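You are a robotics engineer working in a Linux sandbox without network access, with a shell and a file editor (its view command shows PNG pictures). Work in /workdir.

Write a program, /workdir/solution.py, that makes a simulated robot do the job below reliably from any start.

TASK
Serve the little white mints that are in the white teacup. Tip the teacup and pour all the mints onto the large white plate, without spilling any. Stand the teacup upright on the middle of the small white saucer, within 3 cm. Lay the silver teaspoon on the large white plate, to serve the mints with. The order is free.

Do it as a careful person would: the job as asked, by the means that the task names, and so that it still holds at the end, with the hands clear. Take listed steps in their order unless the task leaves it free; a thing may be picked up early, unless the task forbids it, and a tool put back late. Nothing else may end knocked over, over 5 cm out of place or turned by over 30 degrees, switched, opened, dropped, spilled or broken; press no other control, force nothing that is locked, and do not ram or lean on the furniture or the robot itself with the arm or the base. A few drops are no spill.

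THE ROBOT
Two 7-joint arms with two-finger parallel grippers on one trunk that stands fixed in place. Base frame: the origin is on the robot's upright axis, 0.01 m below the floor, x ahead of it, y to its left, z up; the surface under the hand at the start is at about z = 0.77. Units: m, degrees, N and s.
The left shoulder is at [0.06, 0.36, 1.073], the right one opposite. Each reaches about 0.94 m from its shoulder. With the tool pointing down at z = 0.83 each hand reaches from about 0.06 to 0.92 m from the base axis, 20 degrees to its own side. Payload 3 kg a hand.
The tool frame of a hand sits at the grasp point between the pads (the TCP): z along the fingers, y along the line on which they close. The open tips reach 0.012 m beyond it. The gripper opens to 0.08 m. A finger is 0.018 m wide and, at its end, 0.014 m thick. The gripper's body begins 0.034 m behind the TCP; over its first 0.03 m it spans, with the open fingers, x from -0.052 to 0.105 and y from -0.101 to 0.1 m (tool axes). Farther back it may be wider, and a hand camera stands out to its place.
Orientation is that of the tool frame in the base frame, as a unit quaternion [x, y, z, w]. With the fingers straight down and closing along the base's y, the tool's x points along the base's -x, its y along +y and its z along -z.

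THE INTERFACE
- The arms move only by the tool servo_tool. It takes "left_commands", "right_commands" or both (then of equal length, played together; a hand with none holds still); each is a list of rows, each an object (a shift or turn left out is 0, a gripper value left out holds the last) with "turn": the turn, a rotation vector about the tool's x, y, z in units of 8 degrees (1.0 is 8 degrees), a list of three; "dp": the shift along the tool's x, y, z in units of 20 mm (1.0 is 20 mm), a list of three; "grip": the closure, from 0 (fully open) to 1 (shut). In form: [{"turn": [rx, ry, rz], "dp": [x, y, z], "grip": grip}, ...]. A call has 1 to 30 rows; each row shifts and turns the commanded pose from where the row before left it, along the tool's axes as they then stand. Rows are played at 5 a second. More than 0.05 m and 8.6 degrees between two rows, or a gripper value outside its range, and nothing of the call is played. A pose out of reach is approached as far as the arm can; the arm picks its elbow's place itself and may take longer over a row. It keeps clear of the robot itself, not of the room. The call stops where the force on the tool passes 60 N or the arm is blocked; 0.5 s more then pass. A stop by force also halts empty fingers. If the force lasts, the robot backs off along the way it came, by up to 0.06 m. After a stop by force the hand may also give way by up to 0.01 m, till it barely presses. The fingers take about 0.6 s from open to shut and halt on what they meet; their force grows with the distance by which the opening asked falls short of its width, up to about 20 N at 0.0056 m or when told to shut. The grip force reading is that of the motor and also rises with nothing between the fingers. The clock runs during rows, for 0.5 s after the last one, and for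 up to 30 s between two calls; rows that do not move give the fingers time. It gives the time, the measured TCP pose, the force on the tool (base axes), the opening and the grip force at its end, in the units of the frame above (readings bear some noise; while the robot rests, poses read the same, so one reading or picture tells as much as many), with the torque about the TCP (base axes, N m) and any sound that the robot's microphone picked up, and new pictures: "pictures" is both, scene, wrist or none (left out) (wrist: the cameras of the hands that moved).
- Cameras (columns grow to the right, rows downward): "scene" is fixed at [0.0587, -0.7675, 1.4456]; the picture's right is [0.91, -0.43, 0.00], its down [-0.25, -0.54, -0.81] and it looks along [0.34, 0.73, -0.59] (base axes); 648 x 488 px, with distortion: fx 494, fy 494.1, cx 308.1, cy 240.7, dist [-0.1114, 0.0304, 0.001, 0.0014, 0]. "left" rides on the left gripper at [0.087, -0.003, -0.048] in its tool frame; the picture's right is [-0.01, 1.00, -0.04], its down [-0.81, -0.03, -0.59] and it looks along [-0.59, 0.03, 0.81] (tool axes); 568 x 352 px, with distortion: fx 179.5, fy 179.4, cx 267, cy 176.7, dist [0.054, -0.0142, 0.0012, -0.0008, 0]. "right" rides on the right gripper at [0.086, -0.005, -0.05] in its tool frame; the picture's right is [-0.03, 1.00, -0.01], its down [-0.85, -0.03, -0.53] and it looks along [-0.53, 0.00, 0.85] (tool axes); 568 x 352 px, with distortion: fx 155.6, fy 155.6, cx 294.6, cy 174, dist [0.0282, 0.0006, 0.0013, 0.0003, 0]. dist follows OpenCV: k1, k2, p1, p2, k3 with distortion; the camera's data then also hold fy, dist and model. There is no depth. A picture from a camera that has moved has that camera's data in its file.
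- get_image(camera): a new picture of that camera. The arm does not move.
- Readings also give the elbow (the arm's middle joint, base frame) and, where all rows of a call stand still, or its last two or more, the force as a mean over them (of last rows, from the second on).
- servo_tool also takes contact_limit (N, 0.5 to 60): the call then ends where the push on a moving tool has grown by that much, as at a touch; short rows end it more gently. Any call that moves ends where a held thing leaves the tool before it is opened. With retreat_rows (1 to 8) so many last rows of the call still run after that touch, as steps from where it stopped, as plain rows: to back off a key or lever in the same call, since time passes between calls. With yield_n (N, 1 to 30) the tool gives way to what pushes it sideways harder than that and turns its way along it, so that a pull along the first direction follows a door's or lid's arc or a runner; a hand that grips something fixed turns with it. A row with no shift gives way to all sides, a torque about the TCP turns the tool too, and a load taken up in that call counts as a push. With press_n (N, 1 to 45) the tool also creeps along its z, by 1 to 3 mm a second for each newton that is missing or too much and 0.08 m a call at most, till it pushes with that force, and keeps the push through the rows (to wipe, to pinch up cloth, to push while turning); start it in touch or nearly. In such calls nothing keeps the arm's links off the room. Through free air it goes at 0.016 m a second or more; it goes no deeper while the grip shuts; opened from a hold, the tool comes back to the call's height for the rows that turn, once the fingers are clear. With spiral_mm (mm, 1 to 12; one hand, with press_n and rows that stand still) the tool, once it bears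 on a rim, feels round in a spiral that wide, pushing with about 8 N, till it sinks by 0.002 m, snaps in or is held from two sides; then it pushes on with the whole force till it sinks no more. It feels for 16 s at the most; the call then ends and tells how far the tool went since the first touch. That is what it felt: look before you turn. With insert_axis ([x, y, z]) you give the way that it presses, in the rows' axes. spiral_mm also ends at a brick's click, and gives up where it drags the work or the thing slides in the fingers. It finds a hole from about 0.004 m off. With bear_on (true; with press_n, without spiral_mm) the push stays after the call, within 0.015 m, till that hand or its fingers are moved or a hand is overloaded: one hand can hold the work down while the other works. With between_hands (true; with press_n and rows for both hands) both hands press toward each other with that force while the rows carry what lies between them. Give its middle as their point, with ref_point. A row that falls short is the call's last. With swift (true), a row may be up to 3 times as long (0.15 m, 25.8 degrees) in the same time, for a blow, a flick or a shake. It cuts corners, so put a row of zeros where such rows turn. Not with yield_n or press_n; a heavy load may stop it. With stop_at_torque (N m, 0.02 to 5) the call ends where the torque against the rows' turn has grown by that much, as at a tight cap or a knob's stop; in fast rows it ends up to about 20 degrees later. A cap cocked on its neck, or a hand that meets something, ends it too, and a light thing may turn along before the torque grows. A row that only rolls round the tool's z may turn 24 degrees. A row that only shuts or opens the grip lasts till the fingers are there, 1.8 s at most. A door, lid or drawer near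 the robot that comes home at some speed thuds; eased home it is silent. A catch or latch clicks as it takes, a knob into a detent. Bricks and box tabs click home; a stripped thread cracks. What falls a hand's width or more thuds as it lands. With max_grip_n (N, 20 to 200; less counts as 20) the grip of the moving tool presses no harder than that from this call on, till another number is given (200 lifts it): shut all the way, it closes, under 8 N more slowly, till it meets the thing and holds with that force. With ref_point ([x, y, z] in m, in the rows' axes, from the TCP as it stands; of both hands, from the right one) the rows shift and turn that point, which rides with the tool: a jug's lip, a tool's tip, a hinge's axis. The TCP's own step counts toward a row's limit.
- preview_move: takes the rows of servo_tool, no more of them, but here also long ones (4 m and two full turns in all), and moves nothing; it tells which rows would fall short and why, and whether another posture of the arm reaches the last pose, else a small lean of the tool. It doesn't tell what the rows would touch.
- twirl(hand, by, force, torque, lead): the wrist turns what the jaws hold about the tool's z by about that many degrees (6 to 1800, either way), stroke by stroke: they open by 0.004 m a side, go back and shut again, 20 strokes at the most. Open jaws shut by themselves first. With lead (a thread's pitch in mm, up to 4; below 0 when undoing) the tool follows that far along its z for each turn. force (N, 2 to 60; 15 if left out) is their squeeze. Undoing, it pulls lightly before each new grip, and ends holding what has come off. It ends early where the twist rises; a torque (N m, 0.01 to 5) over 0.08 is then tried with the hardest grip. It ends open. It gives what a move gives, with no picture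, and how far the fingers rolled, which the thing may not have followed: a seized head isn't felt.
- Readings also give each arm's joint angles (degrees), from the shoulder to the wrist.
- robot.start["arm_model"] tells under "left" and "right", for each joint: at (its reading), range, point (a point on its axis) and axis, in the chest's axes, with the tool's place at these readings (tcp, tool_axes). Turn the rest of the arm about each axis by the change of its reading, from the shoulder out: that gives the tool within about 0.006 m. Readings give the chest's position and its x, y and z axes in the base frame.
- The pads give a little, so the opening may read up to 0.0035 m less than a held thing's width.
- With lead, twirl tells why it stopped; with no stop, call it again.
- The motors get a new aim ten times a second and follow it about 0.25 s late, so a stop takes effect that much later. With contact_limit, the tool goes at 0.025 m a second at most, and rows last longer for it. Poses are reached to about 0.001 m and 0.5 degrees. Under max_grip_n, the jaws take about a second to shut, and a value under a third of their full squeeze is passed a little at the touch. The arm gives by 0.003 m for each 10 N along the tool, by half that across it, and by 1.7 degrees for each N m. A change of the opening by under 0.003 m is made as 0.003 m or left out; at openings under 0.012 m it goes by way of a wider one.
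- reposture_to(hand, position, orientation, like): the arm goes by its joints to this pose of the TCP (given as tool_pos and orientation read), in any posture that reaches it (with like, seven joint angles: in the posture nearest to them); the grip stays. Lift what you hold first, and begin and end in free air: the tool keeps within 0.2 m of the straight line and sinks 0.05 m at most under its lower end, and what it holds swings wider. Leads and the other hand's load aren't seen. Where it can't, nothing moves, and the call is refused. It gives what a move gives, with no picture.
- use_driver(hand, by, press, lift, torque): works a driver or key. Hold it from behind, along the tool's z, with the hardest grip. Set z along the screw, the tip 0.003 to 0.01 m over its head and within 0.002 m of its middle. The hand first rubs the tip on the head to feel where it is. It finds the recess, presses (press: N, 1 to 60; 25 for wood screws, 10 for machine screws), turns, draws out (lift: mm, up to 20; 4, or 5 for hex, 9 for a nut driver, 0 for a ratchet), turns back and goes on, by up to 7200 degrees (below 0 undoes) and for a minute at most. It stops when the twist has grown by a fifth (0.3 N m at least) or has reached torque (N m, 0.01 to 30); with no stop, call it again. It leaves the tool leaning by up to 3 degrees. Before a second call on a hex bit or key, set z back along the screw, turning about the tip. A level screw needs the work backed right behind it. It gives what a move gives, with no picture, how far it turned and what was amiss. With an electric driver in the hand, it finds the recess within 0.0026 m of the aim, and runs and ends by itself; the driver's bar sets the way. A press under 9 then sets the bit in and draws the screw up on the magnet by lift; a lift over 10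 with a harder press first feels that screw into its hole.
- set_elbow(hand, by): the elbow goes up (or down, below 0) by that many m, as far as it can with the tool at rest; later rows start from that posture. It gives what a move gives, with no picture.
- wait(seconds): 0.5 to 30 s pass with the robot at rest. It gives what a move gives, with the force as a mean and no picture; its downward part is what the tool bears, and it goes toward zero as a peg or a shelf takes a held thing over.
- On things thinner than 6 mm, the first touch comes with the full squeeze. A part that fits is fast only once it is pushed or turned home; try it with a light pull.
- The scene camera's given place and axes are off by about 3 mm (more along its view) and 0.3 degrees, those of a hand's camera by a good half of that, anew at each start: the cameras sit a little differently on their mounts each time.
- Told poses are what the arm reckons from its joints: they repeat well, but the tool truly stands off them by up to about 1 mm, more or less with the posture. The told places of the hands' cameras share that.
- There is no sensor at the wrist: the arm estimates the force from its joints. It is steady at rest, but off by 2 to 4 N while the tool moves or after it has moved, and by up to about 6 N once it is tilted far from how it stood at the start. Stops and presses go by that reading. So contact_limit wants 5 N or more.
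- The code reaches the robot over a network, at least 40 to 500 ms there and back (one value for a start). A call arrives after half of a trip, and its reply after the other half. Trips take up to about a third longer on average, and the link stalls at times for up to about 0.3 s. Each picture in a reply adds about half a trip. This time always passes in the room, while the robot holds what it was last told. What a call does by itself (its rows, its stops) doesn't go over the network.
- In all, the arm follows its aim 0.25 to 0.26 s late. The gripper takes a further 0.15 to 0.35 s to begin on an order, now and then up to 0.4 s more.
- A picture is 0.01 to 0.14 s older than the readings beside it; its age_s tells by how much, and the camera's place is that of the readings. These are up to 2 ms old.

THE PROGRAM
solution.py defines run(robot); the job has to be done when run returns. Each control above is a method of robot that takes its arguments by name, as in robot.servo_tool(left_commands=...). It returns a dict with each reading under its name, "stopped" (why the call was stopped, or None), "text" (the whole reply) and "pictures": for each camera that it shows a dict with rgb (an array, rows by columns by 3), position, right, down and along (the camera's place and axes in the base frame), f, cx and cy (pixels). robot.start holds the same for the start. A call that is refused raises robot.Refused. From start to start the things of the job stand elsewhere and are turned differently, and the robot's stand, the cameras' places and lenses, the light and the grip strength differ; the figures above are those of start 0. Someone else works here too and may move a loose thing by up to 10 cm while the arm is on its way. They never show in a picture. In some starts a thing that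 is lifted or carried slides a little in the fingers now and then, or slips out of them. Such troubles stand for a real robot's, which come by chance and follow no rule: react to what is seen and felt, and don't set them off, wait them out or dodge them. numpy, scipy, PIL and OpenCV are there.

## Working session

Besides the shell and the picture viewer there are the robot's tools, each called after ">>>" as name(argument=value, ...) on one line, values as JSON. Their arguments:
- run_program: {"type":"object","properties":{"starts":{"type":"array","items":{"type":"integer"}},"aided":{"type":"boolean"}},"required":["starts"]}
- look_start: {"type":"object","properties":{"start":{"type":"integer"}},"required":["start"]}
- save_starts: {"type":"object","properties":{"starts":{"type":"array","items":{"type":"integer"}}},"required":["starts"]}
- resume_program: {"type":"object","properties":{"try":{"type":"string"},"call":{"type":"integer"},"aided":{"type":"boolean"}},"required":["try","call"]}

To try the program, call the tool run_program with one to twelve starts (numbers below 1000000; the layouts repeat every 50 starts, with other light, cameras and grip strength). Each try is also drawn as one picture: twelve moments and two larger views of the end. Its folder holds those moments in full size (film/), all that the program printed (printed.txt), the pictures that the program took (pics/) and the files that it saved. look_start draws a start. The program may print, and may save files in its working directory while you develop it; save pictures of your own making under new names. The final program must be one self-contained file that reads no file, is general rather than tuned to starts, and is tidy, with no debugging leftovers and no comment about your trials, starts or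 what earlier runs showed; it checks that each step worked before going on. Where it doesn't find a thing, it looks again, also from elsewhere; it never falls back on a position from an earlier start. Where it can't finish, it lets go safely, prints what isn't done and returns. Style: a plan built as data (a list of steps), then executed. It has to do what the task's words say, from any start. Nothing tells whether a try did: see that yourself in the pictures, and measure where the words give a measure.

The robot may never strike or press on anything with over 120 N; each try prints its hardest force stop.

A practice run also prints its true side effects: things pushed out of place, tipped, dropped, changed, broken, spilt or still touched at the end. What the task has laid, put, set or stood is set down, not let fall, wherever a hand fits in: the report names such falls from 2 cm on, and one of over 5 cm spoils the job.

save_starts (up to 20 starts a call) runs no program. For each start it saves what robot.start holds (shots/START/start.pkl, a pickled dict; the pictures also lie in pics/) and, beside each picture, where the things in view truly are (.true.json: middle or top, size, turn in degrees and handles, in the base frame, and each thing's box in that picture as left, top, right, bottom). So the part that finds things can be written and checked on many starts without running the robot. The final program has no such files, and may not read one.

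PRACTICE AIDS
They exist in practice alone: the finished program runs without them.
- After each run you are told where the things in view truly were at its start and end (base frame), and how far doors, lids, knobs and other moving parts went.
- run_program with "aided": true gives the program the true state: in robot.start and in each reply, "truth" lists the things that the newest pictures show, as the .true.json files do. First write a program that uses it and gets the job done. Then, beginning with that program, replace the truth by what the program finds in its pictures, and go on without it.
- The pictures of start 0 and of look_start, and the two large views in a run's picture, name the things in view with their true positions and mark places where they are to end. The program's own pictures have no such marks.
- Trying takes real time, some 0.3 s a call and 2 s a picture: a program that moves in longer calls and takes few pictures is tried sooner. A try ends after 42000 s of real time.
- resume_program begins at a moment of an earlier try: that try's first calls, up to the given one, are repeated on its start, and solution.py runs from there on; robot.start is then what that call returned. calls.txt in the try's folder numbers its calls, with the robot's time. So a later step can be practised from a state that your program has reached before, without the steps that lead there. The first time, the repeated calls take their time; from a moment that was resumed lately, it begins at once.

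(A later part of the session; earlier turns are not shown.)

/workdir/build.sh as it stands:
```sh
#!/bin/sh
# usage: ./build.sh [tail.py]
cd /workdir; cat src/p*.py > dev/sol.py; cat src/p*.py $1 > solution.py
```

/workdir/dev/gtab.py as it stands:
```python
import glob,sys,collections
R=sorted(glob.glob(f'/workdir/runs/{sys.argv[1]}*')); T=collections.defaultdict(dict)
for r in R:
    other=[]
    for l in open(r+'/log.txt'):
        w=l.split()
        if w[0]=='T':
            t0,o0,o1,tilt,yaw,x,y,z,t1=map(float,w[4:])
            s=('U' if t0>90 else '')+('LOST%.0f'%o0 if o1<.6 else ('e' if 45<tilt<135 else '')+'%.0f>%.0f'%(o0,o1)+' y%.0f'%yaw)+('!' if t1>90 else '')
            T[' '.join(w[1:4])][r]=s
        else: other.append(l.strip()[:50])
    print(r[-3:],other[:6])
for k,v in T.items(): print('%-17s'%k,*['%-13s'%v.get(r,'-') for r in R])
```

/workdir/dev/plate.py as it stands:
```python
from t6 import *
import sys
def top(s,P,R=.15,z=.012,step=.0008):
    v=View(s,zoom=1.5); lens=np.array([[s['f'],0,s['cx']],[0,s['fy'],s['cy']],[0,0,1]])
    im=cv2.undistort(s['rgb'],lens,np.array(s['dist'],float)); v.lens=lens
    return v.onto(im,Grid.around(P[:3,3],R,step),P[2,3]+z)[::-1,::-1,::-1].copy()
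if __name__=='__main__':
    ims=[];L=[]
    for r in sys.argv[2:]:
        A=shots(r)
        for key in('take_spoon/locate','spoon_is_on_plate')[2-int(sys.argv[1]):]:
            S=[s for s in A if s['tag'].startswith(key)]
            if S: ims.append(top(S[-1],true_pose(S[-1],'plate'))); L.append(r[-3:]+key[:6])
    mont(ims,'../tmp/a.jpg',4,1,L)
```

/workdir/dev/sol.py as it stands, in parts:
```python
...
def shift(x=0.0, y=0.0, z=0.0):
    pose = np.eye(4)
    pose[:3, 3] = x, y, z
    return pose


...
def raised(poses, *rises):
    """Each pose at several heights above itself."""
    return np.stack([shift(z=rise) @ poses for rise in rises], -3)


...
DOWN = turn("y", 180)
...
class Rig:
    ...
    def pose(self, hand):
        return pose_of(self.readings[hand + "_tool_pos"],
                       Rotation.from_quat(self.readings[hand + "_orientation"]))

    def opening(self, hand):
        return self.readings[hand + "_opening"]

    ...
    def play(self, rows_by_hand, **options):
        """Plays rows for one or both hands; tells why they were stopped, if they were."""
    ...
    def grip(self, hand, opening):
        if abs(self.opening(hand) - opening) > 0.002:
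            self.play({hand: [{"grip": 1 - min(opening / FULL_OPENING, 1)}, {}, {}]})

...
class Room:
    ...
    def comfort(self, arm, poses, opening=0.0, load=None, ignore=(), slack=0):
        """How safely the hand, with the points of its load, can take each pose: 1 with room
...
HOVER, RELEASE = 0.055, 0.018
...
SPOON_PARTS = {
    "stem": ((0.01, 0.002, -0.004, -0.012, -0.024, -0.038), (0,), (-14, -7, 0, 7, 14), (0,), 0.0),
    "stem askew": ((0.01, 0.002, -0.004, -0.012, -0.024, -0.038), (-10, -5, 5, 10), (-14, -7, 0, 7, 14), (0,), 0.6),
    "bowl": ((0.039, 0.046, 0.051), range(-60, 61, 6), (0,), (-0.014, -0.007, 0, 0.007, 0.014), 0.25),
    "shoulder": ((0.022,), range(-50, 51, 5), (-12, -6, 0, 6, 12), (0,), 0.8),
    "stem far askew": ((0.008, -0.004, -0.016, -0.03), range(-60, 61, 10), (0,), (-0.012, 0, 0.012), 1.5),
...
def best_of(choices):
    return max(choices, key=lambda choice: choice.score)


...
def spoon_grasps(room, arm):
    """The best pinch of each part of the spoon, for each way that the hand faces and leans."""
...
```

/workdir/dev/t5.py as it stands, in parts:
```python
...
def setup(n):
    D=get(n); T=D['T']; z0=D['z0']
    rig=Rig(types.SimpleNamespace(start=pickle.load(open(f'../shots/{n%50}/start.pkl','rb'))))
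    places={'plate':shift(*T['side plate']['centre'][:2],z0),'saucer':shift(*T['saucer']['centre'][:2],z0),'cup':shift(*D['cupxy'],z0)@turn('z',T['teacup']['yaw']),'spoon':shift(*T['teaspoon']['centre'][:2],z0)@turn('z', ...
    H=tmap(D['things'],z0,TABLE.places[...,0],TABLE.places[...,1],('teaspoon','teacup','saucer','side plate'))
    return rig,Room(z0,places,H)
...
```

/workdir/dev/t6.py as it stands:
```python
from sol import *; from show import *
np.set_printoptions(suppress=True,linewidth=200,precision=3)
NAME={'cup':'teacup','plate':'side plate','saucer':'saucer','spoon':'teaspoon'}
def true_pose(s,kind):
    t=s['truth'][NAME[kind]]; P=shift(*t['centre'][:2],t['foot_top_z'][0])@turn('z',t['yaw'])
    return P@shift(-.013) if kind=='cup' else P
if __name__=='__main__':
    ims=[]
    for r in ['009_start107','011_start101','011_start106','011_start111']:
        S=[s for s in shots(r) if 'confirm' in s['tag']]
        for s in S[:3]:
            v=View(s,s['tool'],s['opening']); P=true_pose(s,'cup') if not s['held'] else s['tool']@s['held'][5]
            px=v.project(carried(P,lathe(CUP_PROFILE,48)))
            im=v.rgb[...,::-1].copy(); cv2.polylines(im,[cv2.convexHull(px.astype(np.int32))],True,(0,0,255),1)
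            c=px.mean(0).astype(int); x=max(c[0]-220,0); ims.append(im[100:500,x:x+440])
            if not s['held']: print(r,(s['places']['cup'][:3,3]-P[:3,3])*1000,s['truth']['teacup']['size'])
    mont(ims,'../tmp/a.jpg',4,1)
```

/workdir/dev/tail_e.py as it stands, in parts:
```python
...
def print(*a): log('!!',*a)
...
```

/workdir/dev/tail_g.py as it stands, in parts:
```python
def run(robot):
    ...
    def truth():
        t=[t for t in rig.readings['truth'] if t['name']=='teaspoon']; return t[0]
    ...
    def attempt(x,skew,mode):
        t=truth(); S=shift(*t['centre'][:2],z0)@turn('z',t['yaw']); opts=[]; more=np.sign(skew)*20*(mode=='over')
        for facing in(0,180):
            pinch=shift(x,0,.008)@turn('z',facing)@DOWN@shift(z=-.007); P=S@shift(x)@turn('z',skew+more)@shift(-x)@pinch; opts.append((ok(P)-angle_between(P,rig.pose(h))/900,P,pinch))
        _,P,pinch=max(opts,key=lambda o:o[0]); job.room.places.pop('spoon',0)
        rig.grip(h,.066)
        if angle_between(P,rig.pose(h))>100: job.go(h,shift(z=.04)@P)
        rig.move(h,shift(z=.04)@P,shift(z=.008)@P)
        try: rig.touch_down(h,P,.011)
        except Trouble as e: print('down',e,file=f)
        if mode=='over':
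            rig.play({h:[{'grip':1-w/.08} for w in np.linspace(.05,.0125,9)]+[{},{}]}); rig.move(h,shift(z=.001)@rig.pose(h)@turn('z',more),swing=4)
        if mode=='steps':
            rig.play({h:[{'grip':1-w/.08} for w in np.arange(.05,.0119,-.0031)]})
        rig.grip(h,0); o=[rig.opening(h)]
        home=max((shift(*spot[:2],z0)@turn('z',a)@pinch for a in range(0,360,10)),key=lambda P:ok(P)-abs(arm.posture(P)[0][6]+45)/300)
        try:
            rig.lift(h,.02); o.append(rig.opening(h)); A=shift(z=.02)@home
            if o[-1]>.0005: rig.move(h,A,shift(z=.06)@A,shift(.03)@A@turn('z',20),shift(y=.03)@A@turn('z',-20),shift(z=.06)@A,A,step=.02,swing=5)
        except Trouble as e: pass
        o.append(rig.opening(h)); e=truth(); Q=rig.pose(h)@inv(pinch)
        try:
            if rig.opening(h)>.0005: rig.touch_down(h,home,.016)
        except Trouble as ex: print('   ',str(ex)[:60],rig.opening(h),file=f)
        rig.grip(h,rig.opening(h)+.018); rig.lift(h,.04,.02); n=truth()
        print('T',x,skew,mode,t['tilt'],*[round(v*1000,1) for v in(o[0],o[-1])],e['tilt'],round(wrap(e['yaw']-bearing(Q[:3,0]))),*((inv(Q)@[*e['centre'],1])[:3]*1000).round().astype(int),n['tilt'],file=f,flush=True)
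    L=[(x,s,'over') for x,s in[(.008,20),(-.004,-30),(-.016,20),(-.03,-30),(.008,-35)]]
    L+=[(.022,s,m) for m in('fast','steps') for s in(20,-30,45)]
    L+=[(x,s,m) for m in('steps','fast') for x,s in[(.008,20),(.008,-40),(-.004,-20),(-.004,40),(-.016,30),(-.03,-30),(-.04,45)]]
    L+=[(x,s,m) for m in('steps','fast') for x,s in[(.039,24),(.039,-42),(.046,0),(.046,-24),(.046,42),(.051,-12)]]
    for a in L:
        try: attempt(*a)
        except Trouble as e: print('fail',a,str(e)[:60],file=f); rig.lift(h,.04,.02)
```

```bash
cd /workdir; ./build.sh dev/tail_e.py; cat > dev/t20.py <<'EOF'
from t5 import *
import sol
for n in ([int(a) for a in sys.argv[1:]] or range(20)):
    rig,room=setup(n); out=[n]
    ways=list(itertools.product(SPOON_PARTS, (0, 180), range(-40, 21, 10)))
    G=[(w[0],g) for a in rig.arms.values() for w,g in zip(ways,spoon_grasps(room,a))]
    for p in SPOON_PARTS:
        g=best_of([g for q,g in G if q==p]); ypr=Rotation.from_matrix((inv(room.places['spoon'])@g.pose@DOWN)[:3,:3]).as_euler('ZXY',True)
        c=room.comfort(rig.arms[g.hand],raised(g.pose,0,HOVER),g.opening,ignore=('spoon',)).min()
        out.append('%-27s'%('%.2f c%.1f x%d s%d r%d'%(g.score,c,(inv(room.places['spoon'])@g.pose@shift(z=.007))[0,3]*1000,(ypr[0]+90)%180-90,ypr[1]) if g.score>0 else '-'))
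    print(*out,flush=True)
EOF
cd dev; (python t20.py 0 1 2 3 4 5 6 7 8 9 > ../tmp/a.txt & python t20.py 10 11 12 13 14 15 16 17 18 19 > ../tmp/b.txt; wait); cat ../tmp/a.txt ../tmp/b.txt
```

```text
0 0.22 c0.3 x2 s0 r13         0.19 c0.5 x2 s10 r13        0.59 c1.0 x39 s30 r0        0.39 c1.0 x22 s30 r0        0.18 c1.0 x8 s40 r0        
1 0.90 c1.0 x10 s0 r-6        0.54 c1.0 x10 s10 r0        0.70 c1.0 x39 s18 r0        0.42 c1.0 x22 s15 r0        0.22 c1.0 x8 s10 r0        
2 0.18 c0.3 x-38 s0 r0        0.26 c0.7 x-38 s10 r0       -                           0.13 c0.5 x21 s-40 r12      0.13 c0.9 x-30 s20 r0      
3 0.00 c0.0 x-3 s0 r-13       0.17 c0.5 x-3 s10 r-13      -                           -                           0.04 c0.3 x-16 s30 r0      
4 0.76 c0.9 x-12 s0 r0        0.47 c1.0 x-11 s5 r0        0.50 c0.9 x51 s-48 r0       0.16 c0.7 x21 s5 r0         0.18 c1.0 x-16 s0 r0       
5 1.00 c1.0 x10 s0 r0         0.55 c1.0 x10 s-5 r0        0.78 c1.0 x38 s0 r0         0.45 c1.0 x21 s0 r0         0.22 c1.0 x8 s0 r0         
6 -                           -                           0.00 c0.0 x45 s-59 r0       0.00 c0.0 x21 s-45 r-5      -                          
7 0.96 c1.0 x10 s0 r0         0.53 c1.0 x10 s5 r0         0.78 c1.0 x39 s0 r0         0.45 c1.0 x22 s0 r0         0.21 c1.0 x8 s0 r0         
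8 -                           0.08 c0.2 x-37 s-10 r0      0.16 c0.2 x46 s24 r0        0.09 c0.3 x22 s40 r0        0.10 c0.7 x-9 s-29 r0      
9 -                           0.00 c0.0 x10 s10 r0        0.15 c0.3 x52 s30 r0        0.09 c0.2 x21 s15 r5        0.01 c0.1 x-30 s60 r0      
10 -                           0.05 c0.1 x9 s10 r-13       0.73 c1.0 x51 s23 r0        0.30 c0.9 x22 s25 r6        0.13 c0.9 x-11 s-40 r0     
11 -                           0.06 c0.2 x10 s-10 r-13     0.30 c0.4 x36 s-18 r0       0.19 c0.4 x22 s-15 r0       0.05 c0.3 x8 s-20 r0       
12 0.58 c0.7 x-4 s0 r6         0.52 c1.0 x-4 s10 r0        0.53 c1.0 x42 s30 r0        0.37 c1.0 x22 s14 r0        0.21 c1.0 x-4 s10 r0       
13 -                           -                           0.53 c1.0 x50 s-12 r0       0.11 c0.4 x22 s40 r-11      0.03 c0.2 x-6 s-50 r0      
14 -                           -                           0.10 c0.2 x38 s-42 r0       0.10 c0.3 x21 s-45 r0       0.08 c0.5 x7 s-39 r0       
15 0.67 c0.7 x10 s0 r0         0.44 c0.9 x1 s-5 r-6        0.64 c1.0 x38 s-18 r0       0.40 c1.0 x21 s-20 r-6      0.18 c1.0 x12 s-20 r0      
16 0.64 c0.7 x10 s0 r0         0.54 c1.0 x2 s10 r0         0.70 c1.0 x39 s30 r0        0.43 c1.0 x22 s20 r0        0.21 c1.0 x8 s20 r0        
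17 0.20 c0.3 x1 s0 r-14        0.20 c0.4 x9 s10 r-6        0.52 c0.9 x43 s18 r0        0.31 c0.8 x21 s15 r5        0.16 c0.9 x12 s20 r0       
18 -                           -                           -                           0.00 c0.0 x21 s40 r-5       0.07 c0.4 x-4 s40 r0       
19 -                           0.00 c0.0 x10 s10 r14       0.48 c0.7 x45 s30 r0        0.32 c0.8 x22 s19 r0        0.09 c0.6 x-3 s30 r0       
```

```bash
cd /workdir && python - <<'EOF'
s=open('dev/tail_g.py').read()
s=s.replace("""        if mode=='steps':
            rig.play({h:[{'grip':1-w/.08} for w in np.arange(.05,.0119,-.0031)]})
        rig.grip(h,0); o=[rig.opening(h)]
""","""        if mode in('steps','twice'):
            rig.play({h:[{'grip':1-w/.08} for w in np.arange(.05,.0119,-.0031)]})
        rig.grip(h,0); seq=[rig.opening(h)]
        for k in range(3*(mode=='twice')):
            rig.grip(h,max(.0135,rig.opening(h)+.006)); rig.grip(h,0); seq.append(rig.opening(h))
            if rig.opening(h)>.003: break
        o=[rig.opening(h)]; c0=rig.readings['clock']; e0=truth()
""")
s=s.replace("o.append(rig.opening(h)); e=truth();","o.append(rig.opening(h)); print('S',x,skew,mode,[round(v*1000,1) for v in seq],e0['tilt'],round((e0['centre'][2]-z0)*1000),'lost after %.0f'%(rig.readings['clock']-c0) if o[-1]<.0006 else '',file=f); e=truth();")
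i=s.index("    L=[(x,s,'over')"); j=s.index("    for a in L:")
s=s[:i]+"""    L=[(x,0,'steps') for x in(.012,.004,-.004,-.016,-.03,-.04)]
    L+=[(x,s,'twice') for x,s in[(.022,20),(.022,-35),(.018,25),(.018,-45),(.014,35),(.014,-20),(.008,20),(.008,-40),(.002,30),(-.004,-20),(-.004,40),(-.01,-50),(-.016,30),(-.016,-15),(-.03,-30),(-.03,15),(-.04,30)]]
    L+=[(x,s,'steps') for x,s in[(.022,10),(.025,-20),(.025,35),(.018,-20),(.018,35),(.018,-45)]]
    L=[L[i] for i in np.random.RandomState(int(z0*1e6)%1000).permutation(len(L))]
"""+s[j:]
open('dev/tail_g.py','w').write(s)
s=open('dev/gtab.py').read()
s=s.replace("        else: other","        elif w[0]!='S' or 'lost' in l: other").replace("[:50]","[:70]").replace("other[:6]","[o for o in other if 'extract' not in o][:8]").replace("in T.items()","in sorted(T.items(),key=lambda kv:(kv[0].split()[2],kv[0].split()[1]!='0',-float(kv[0].split()[0])))")
open('dev/gtab.py','w').write(s)
EOF
./build.sh dev/tail_g.py
```

```text
(no output)
```

>>> run_program(starts=[100,164,165,154,160,167], aided=true)

```text
start 100: the program ran to its end; ended at 999 s after 390 calls; force stops 0; side effects: none; picture: runs/032_start100/film.png
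truly, at the start (base frame, m): teacup middle [0.466, 0.086, 0.801], turned -167.0 degrees; side plate middle [0.346, -0.34, 0.78], turned 55.0 degrees; saucer top [0.396, 0.289, 0.776], turned 59.0 degrees; teaspoon middle [0.715, 0.135, 0.777], turned 102.0 degrees; tumbler middle [0.587, 0.172, 0.816], turned 42.0 degrees; mug middle [0.704, 0.288, 0.817], turned -148.0 degrees; tea timer middle [0.72, -0.017, 0.828], turned 85.0 degrees; sugar bowl lid middle [0.854, 0.143, 0.846], turned 77.0 degrees; mug middle [0.575, 0.39, 0.817], turned -156.0 degrees; teapot lid middle [0.919, 0.283, 0.899], turned 100.0 degrees; sugar bowl middle [0.854, 0.143, 0.802], turned 77.0 degrees; milk jug middle [0.775, 0.404, 0.82], turned -141.0 degrees; saucer middle [0.396, 0.289, 0.78], turned 59.0 degrees; poetry book middle [0.612, -0.419, 0.802], turned 78.0 degrees; teapot middle [0.92, 0.28, 0.829], turned 100.0 degrees; travel book middle [0.612, -0.419, 0.782], turned 91.0 degrees
truly, at the end (base frame, m): teacup middle [0.466, 0.086, 0.801], turned -167.0 degrees; side plate middle [0.346, -0.34, 0.78], turned 55.0 degrees; saucer top [0.396, 0.289, 0.776], turned 59.0 degrees; teaspoon middle [0.435, -0.12, 0.777], turned 83.0 degrees; tea timer middle [0.72, -0.017, 0.828], turned 85.0 degrees; poetry book middle [0.612, -0.419, 0.802], turned 78.0 degrees; travel book middle [0.612, -0.419, 0.782], turned 91.0 degrees; tumbler middle [0.587, 0.172, 0.816], turned 42.0 degrees; saucer middle [0.396, 0.289, 0.78], turned 59.0 degrees; napkin middle [0.601, -0.751, 0.771], its own corners [[0.706, -0.849, 0.77], [0.706, -0.843, 0.771], [0.698, -0.845, 0.772], [0.695, -0.848, 0.774]], 26% lying open
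truly, parts that move: kettle lid turns from 0 (shut) to 82 (open) degrees: -0 at the start, -0 to -0 on the way, -0 at the end

start 164: the program ran to its end; ended at 1008 s after 402 calls; force stops 0; side effects: none; picture: runs/032_start164/film.png
truly, at the start (base frame, m): teacup middle [0.715, 0.014, 0.788], turned 47.0 degrees; side plate middle [0.468, -0.41, 0.767], turned -5.0 degrees; saucer top [0.378, 0.274, 0.763], turned -139.0 degrees; teaspoon middle [0.734, 0.293, 0.764], turned -85.0 degrees; tumbler middle [0.644, 0.269, 0.803], turned 103.0 degrees; tea timer middle [0.786, 0.174, 0.818], turned 97.0 degrees; poetry book middle [0.727, -0.338, 0.789], turned 112.0 degrees; travel book middle [0.727, -0.338, 0.769], turned 125.0 degrees; saucer middle [0.378, 0.274, 0.767], turned -139.0 degrees; sugar bowl lid middle [0.851, 0.304, 0.833], turned 81.0 degrees
truly, at the end (base frame, m): side plate middle [0.468, -0.41, 0.767], turned -5.0 degrees; teaspoon middle [0.454, -0.07, 0.764], turned -88.0 degrees; saucer middle [0.378, 0.274, 0.767], turned -139.0 degrees; poetry book middle [0.727, -0.338, 0.789], turned 112.0 degrees; travel book middle [0.727, -0.338, 0.769], turned 125.0 degrees

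start 165: the program ran to its end; ended at 961 s after 391 calls; force stops 0; side effects: none; picture: runs/032_start165/film.png
truly, at the start (base frame, m): teacup middle [0.626, -0.097, 0.789], turned -80.0 degrees; side plate middle [0.403, -0.41, 0.768], turned 101.0 degrees; saucer top [0.458, 0.242, 0.764], turned 33.0 degrees; teaspoon middle [0.742, 0.32, 0.765], turned 92.0 degrees; poetry book middle [0.708, -0.398, 0.79], turned 81.0 degrees; tumbler middle [0.609, 0.236, 0.804], turned 140.0 degrees; tea timer middle [0.721, 0.106, 0.817], turned 52.0 degrees; travel book middle [0.708, -0.398, 0.769], turned 94.0 degrees; saucer middle [0.458, 0.242, 0.768], turned 33.0 degrees
truly, at the end (base frame, m): teacup middle [0.626, -0.097, 0.789], turned -80.0 degrees; side plate middle [0.403, -0.41, 0.768], turned 101.0 degrees; saucer top [0.458, 0.242, 0.764], turned 33.0 degrees; teaspoon middle [0.439, -0.004, 0.766], turned -90.0 degrees; saucer middle [0.458, 0.242, 0.768], turned 33.0 degrees; tumbler middle [0.609, 0.236, 0.804], turned 140.0 degrees; tea timer middle [0.721, 0.106, 0.817], turned 52.0 degrees
truly, parts that move: spray bottle trigger turns from 0 (shut) to 20 (open) degrees: -0 at the start, -0 to -0 on the way, -0 at the end

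start 154: the program ran to its end; ended at 967 s after 404 calls; force stops 0; side effects: tumbler table was pushed out of place; picture: runs/032_start154/film.png
truly, at the start (base frame, m): teacup middle [0.355, 0.016, 0.797], turned -44.0 degrees; side plate middle [0.379, -0.263, 0.776], turned 92.0 degrees; saucer top [0.325, 0.308, 0.773], turned 18.0 degrees; teaspoon middle [0.573, 0.122, 0.774], turned 39.0 degrees; tumbler middle [0.552, 0.239, 0.812], turned 110.0 degrees; mug middle [0.601, 0.401, 0.814], turned -112.0 degrees; poetry book middle [0.639, -0.422, 0.798], turned 34.0 degrees; tea timer middle [0.691, 0.075, 0.829], turned 110.0 degrees; sugar bowl lid middle [0.829, 0.234, 0.842], turned 122.0 degrees; mug middle [0.576, 0.544, 0.814], turned 123.0 degrees; travel book middle [0.639, -0.422, 0.778], turned 47.0 degrees; sugar bowl middle [0.829, 0.234, 0.799], turned 122.0 degrees; teapot lid middle [0.917, 0.439, 0.895], turned 98.0 degrees; milk jug middle [0.764, 0.516, 0.816], turned -149.0 degrees
truly, at the end (base frame, m): teacup middle [0.355, 0.016, 0.797], turned -44.0 degrees; side plate middle [0.379, -0.263, 0.776], turned 92.0 degrees; teaspoon middle [0.539, 0.082, 0.774], turned 122.0 degrees; tea timer middle [0.696, 0.075, 0.829], turned 99.0 degrees; tumbler middle [0.442, 0.244, 0.812], turned 138.0 degrees; saucer middle [0.325, 0.308, 0.776], turned 18.0 degrees; wooden tray middle [0.908, -0.106, 0.796], turned 90.0 degrees; tea tin middle [0.961, 0.214, 0.823], turned 87.0 degrees; lid middle [0.961, 0.214, 0.874], turned 87.0 degrees; napkin middle [0.629, -0.665, 0.768], its own corners [[0.737, -0.759, 0.767], [0.737, -0.753, 0.768], [0.73, -0.755, 0.769], [0.727, -0.758, 0.771]], 26% lying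 open
truly, parts that move: kettle lid turns from 0 (shut) to 82 (open) degrees: -0 at the start, -0 to -0 on the way, -0 at the end

start 160: the program ran to its end; ended at 1162 s after 436 calls; force stops 0; side effects: none; picture: runs/032_start160/film.png
truly, at the start (base frame, m): teacup middle [0.354, -0.172, 0.789], turned -152.0 degrees; side plate middle [0.323, -0.426, 0.768], turned -75.0 degrees; saucer top [0.402, 0.17, 0.764], turned -28.0 degrees; teaspoon middle [0.76, 0.159, 0.765], turned 77.0 degrees; tumbler middle [0.625, 0.118, 0.804], turned 81.0 degrees; tea timer middle [0.717, 0.032, 0.816], turned 111.0 degrees; saucer middle [0.402, 0.17, 0.768], turned -28.0 degrees; mug middle [0.656, 0.265, 0.805], turned -142.0 degrees
truly, at the end (base frame, m): teacup middle [0.354, -0.172, 0.789], turned -152.0 degrees; side plate middle [0.323, -0.426, 0.768], turned -75.0 degrees; saucer top [0.402, 0.17, 0.764], turned -28.0 degrees; teaspoon middle [0.531, -0.038, 0.765], turned -83.0 degrees; tumbler middle [0.624, 0.128, 0.804], turned 76.0 degrees; tea timer middle [0.717, 0.032, 0.816], turned 111.0 degrees; saucer middle [0.402, 0.17, 0.768], turned -28.0 degrees; mug middle [0.656, 0.265, 0.805], turned -142.0 degrees; sugar bowl lid middle [0.872, 0.128, 0.834], turned 90.0 degrees; sugar bowl middle [0.872, 0.128, 0.79], turned 90.0 degrees; poetry book middle [0.637, -0.526, 0.79], turned 91.0 degrees; wooden tray middle [0.914, -0.231, 0.788], turned 86.0 degrees
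truly, parts that move: kettle lid turns from 0 (shut) to 82 (open) degrees: -0 at the start, -0 to -0 on the way, -0 at the end

start 167: the program ran to its end; ended at 924 s after 398 calls; force stops 0; side effects: none; picture: runs/032_start167/film.png
truly, at the start (base frame, m): teacup middle [0.663, -0.101, 0.798], turned -21.0 degrees; side plate middle [0.397, -0.416, 0.777], turned 172.0 degrees; saucer top [0.471, 0.131, 0.773], turned 82.0 degrees; teaspoon middle [0.759, 0.262, 0.774], turned 88.0 degrees; tumbler middle [0.62, 0.187, 0.813], turned 43.0 degrees; tea timer middle [0.708, 0.07, 0.826], turned 37.0 degrees; mug middle [0.654, 0.345, 0.814], turned -173.0 degrees; saucer middle [0.471, 0.131, 0.777], turned 82.0 degrees; poetry book middle [0.65, -0.442, 0.798], turned 56.0 degrees; travel book middle [0.65, -0.442, 0.778], turned 69.0 degrees; sugar bowl lid middle [0.894, 0.237, 0.843], turned 149.0 degrees; sugar bowl middle [0.894, 0.237, 0.799], turned 149.0 degrees; milk jug middle [0.76, 0.479, 0.817], turned -175.0 degrees; mug middle [0.63, 0.53, 0.814], turned 157.0 degrees
truly, at the end (base frame, m): teacup middle [0.663, -0.101, 0.798], turned -21.0 degrees; side plate middle [0.397, -0.416, 0.777], turned 172.0 degrees; saucer top [0.471, 0.131, 0.773], turned 82.0 degrees; teaspoon middle [0.435, -0.14, 0.774], turned 79.0 degrees; saucer middle [0.471, 0.131, 0.777], turned 82.0 degrees; tea timer middle [0.708, 0.07, 0.826], turned 37.0 degrees; tumbler middle [0.62, 0.187, 0.813], turned 43.0 degrees; poetry book middle [0.65, -0.442, 0.798], turned 56.0 degrees; travel book middle [0.65, -0.442, 0.778], turned 69.0 degrees
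truly, parts that move: kettle lid turns from 0 (shut) to 82 (open) degrees: -0 at the start, -0 to -0 on the way, -0 at the end
```

```bash
cd /workdir && python dev/gtab.py 032
```

```text
100 ['S -0.03 -30 twice [6.2, 6.6] 10 7 lost after 2', 'S -0.04 30 twice [6.7, 6.7] 17 7 lost after 4', 'S -0.016 0 steps [6.2] 5 7 lost after 2']
154 ['S -0.03 0 steps [6.7] 0 10 lost after 5']
160 ['the spoon is not where it was', 'the spoon lies awry in the fingers']
164 ['stopped in row 4 (left hand): the held thing left the tool; the comman', 'S 0.018 35 steps [5.8] 6 8 lost after 2', 'S -0.01 -50 twice [2.2, 5.8] 28 9 lost after 8', 'S 0.014 35 twice [4.5, 4.5] 14 8 lost after 4', 'S 0.014 -20 twice [5.4, 5.1] 14 8 lost after 2', 'S -0.04 0 steps [7.7] 0 8 lost after 5', 'S -0.03 -30 twice [8.0, 8.0] 13 8 lost after 6', 'S 0.002 30 twice [5.1, 5.1] 13 8 lost after 7']
165 ['S -0.04 0 steps [6.6] 18 9 lost after 4', 'S -0.016 0 steps [5.5] 14 9 lost after 5', 'S -0.03 15 twice [6.4, 6.6] 1 9 lost after 4', 'S 0.012 0 steps [4.2] 6 9 lost after 6', 'S 0.025 -20 steps [19.1] 18 9 lost after 4', 'S 0.014 35 twice [4.2, 4.0] 19 9 lost after 2', 'S 0.025 35 steps [22.4] 13 9 lost after 2', 'S -0.01 -50 twice [5.3, 5.3] 18 9 lost after 6']
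167 []
0.012 0 steps     4>4 y-2       4>4 y0        4>4 y-2       5>4 y2        LOST4         4>4 y-2      
0.004 0 steps     4>4 y3        5>4 y0        4>4 y1        5>5 y-2       U5>5 y1!      4>4 y-2      
-0.004 0 steps    5>4 y-2       5>5 y1        4>4 y3        LOST5         U5>5 y0!      4>4 y-2      
-0.016 0 steps    LOST6         6>6 y2        6>6 y-1       6>6 y-2       LOST6         6>6 y0       
-0.03 0 steps     7>6 y-2       LOST7         6>6 y-2       LOST7         6>6 y-2       6>6 y-2      
-0.04 0 steps     7>7 y1        7>6 y-3       7>7 y0        LOST8         LOST7         7>7 y-2      
0.025 -20 steps   5>5 y0        4>4 y2        5>5 y1        LOST6         LOST19        e22>2 y-7    
0.025 35 steps    25>25 y-25    23>21 y1      4>4 y3        6>5 y1        LOST22        21>21 y-9    
0.022 10 steps    5>5 y1        4>4 y0        4>4 y0        5>5 y0        4>4 y-3       5>5 y-2      
0.018 35 steps    5>5 y0        5>5 y-1       5>5 y0        LOST6         LOST18        5>5 y0       
0.018 -45 steps   5>5 y1        5>5 y0        4>4 y1        LOST5         LOST4!        24>24 y23    
0.018 -20 steps   5>5 y0        5>5 y1        5>5 y0        5>5 y1        U4>4 y0!      6>6 y0       
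0.022 -35 twice   5>5 y0        4>4 y1        5>5 y0        5>5 y0        LOST21        5>5 y0       
0.022 20 twice    5>5 y1        5>5 y1        4>4 y-1       6>6 y-1       LOST5         5>5 y0       
0.018 -45 twice   5>5 y-1       5>5 y0        5>5 y0        LOST5         U4>4 y0!      5>5 y1       
0.018 25 twice    5>5 y-1       5>5 y-1       5>5 y-1       6>5 y0        5>5 y-1       5>5 y-1      
0.014 35 twice    4>4 y0        4>4 y-2       4>4 y-2       LOST4         LOST4         4>4 y-2      
0.014 -20 twice   4>4 y3        4>4 y3        4>4 y2        LOST5         4>4 y3        4>4 y-2      
0.008 -40 twice   4>4 y3        4>4 y2        4>4 y0        4>4 y3        4>4 y-2       4>4 y3       
0.008 20 twice    4>4 y-2       4>4 y-3       4>4 y-1       5>5 y0        4>4 y-3       4>4 y-2      
0.002 30 twice    4>4 y-2       4>4 y-3       e2>2 y10      LOST5         5>5 y1        4>4 y-2      
-0.004 40 twice   5>5 y-2       4>4 y-3       4>4 y-1       LOST5         4>4 y-3       5>5 y-3      
-0.004 -20 twice  5>4 y3        5>4 y4        5>5 y2        5>5 y3        4>4 y-1       5>4 y2       
-0.01 -50 twice   5>5 y2        6>6 y0        5>5 y2        LOST6         LOST5         6>6 y1       
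-0.016 30 twice   6>6 y-4       6>6 y-1       6>6 y-4       LOST7         6>6 y-1       6>6 y-2      
-0.016 -15 twice  6>6 y3        6>6 y0        6>6 y1        LOST6         6>6 y3        6>6 y0       
-0.03 -30 twice   LOST7         6>6 y6        6>6 y2        LOST8         8>8 y2        6>6 y-2      
-0.03 15 twice    6>6 y3        7>6 y0        7>7 y0        7>7 y0        LOST7         7>7 y0       
-0.04 30 twice    LOST7         8>8 y0        8>8 y-1       7>7 y-2       U8>8 y0!      8>8 y0       
```

```bash
cd /workdir; cd dev && python plate.py 1 030_start154 030_start163 030_start165 030_start167 030_start203
```

```text
(no output)
```

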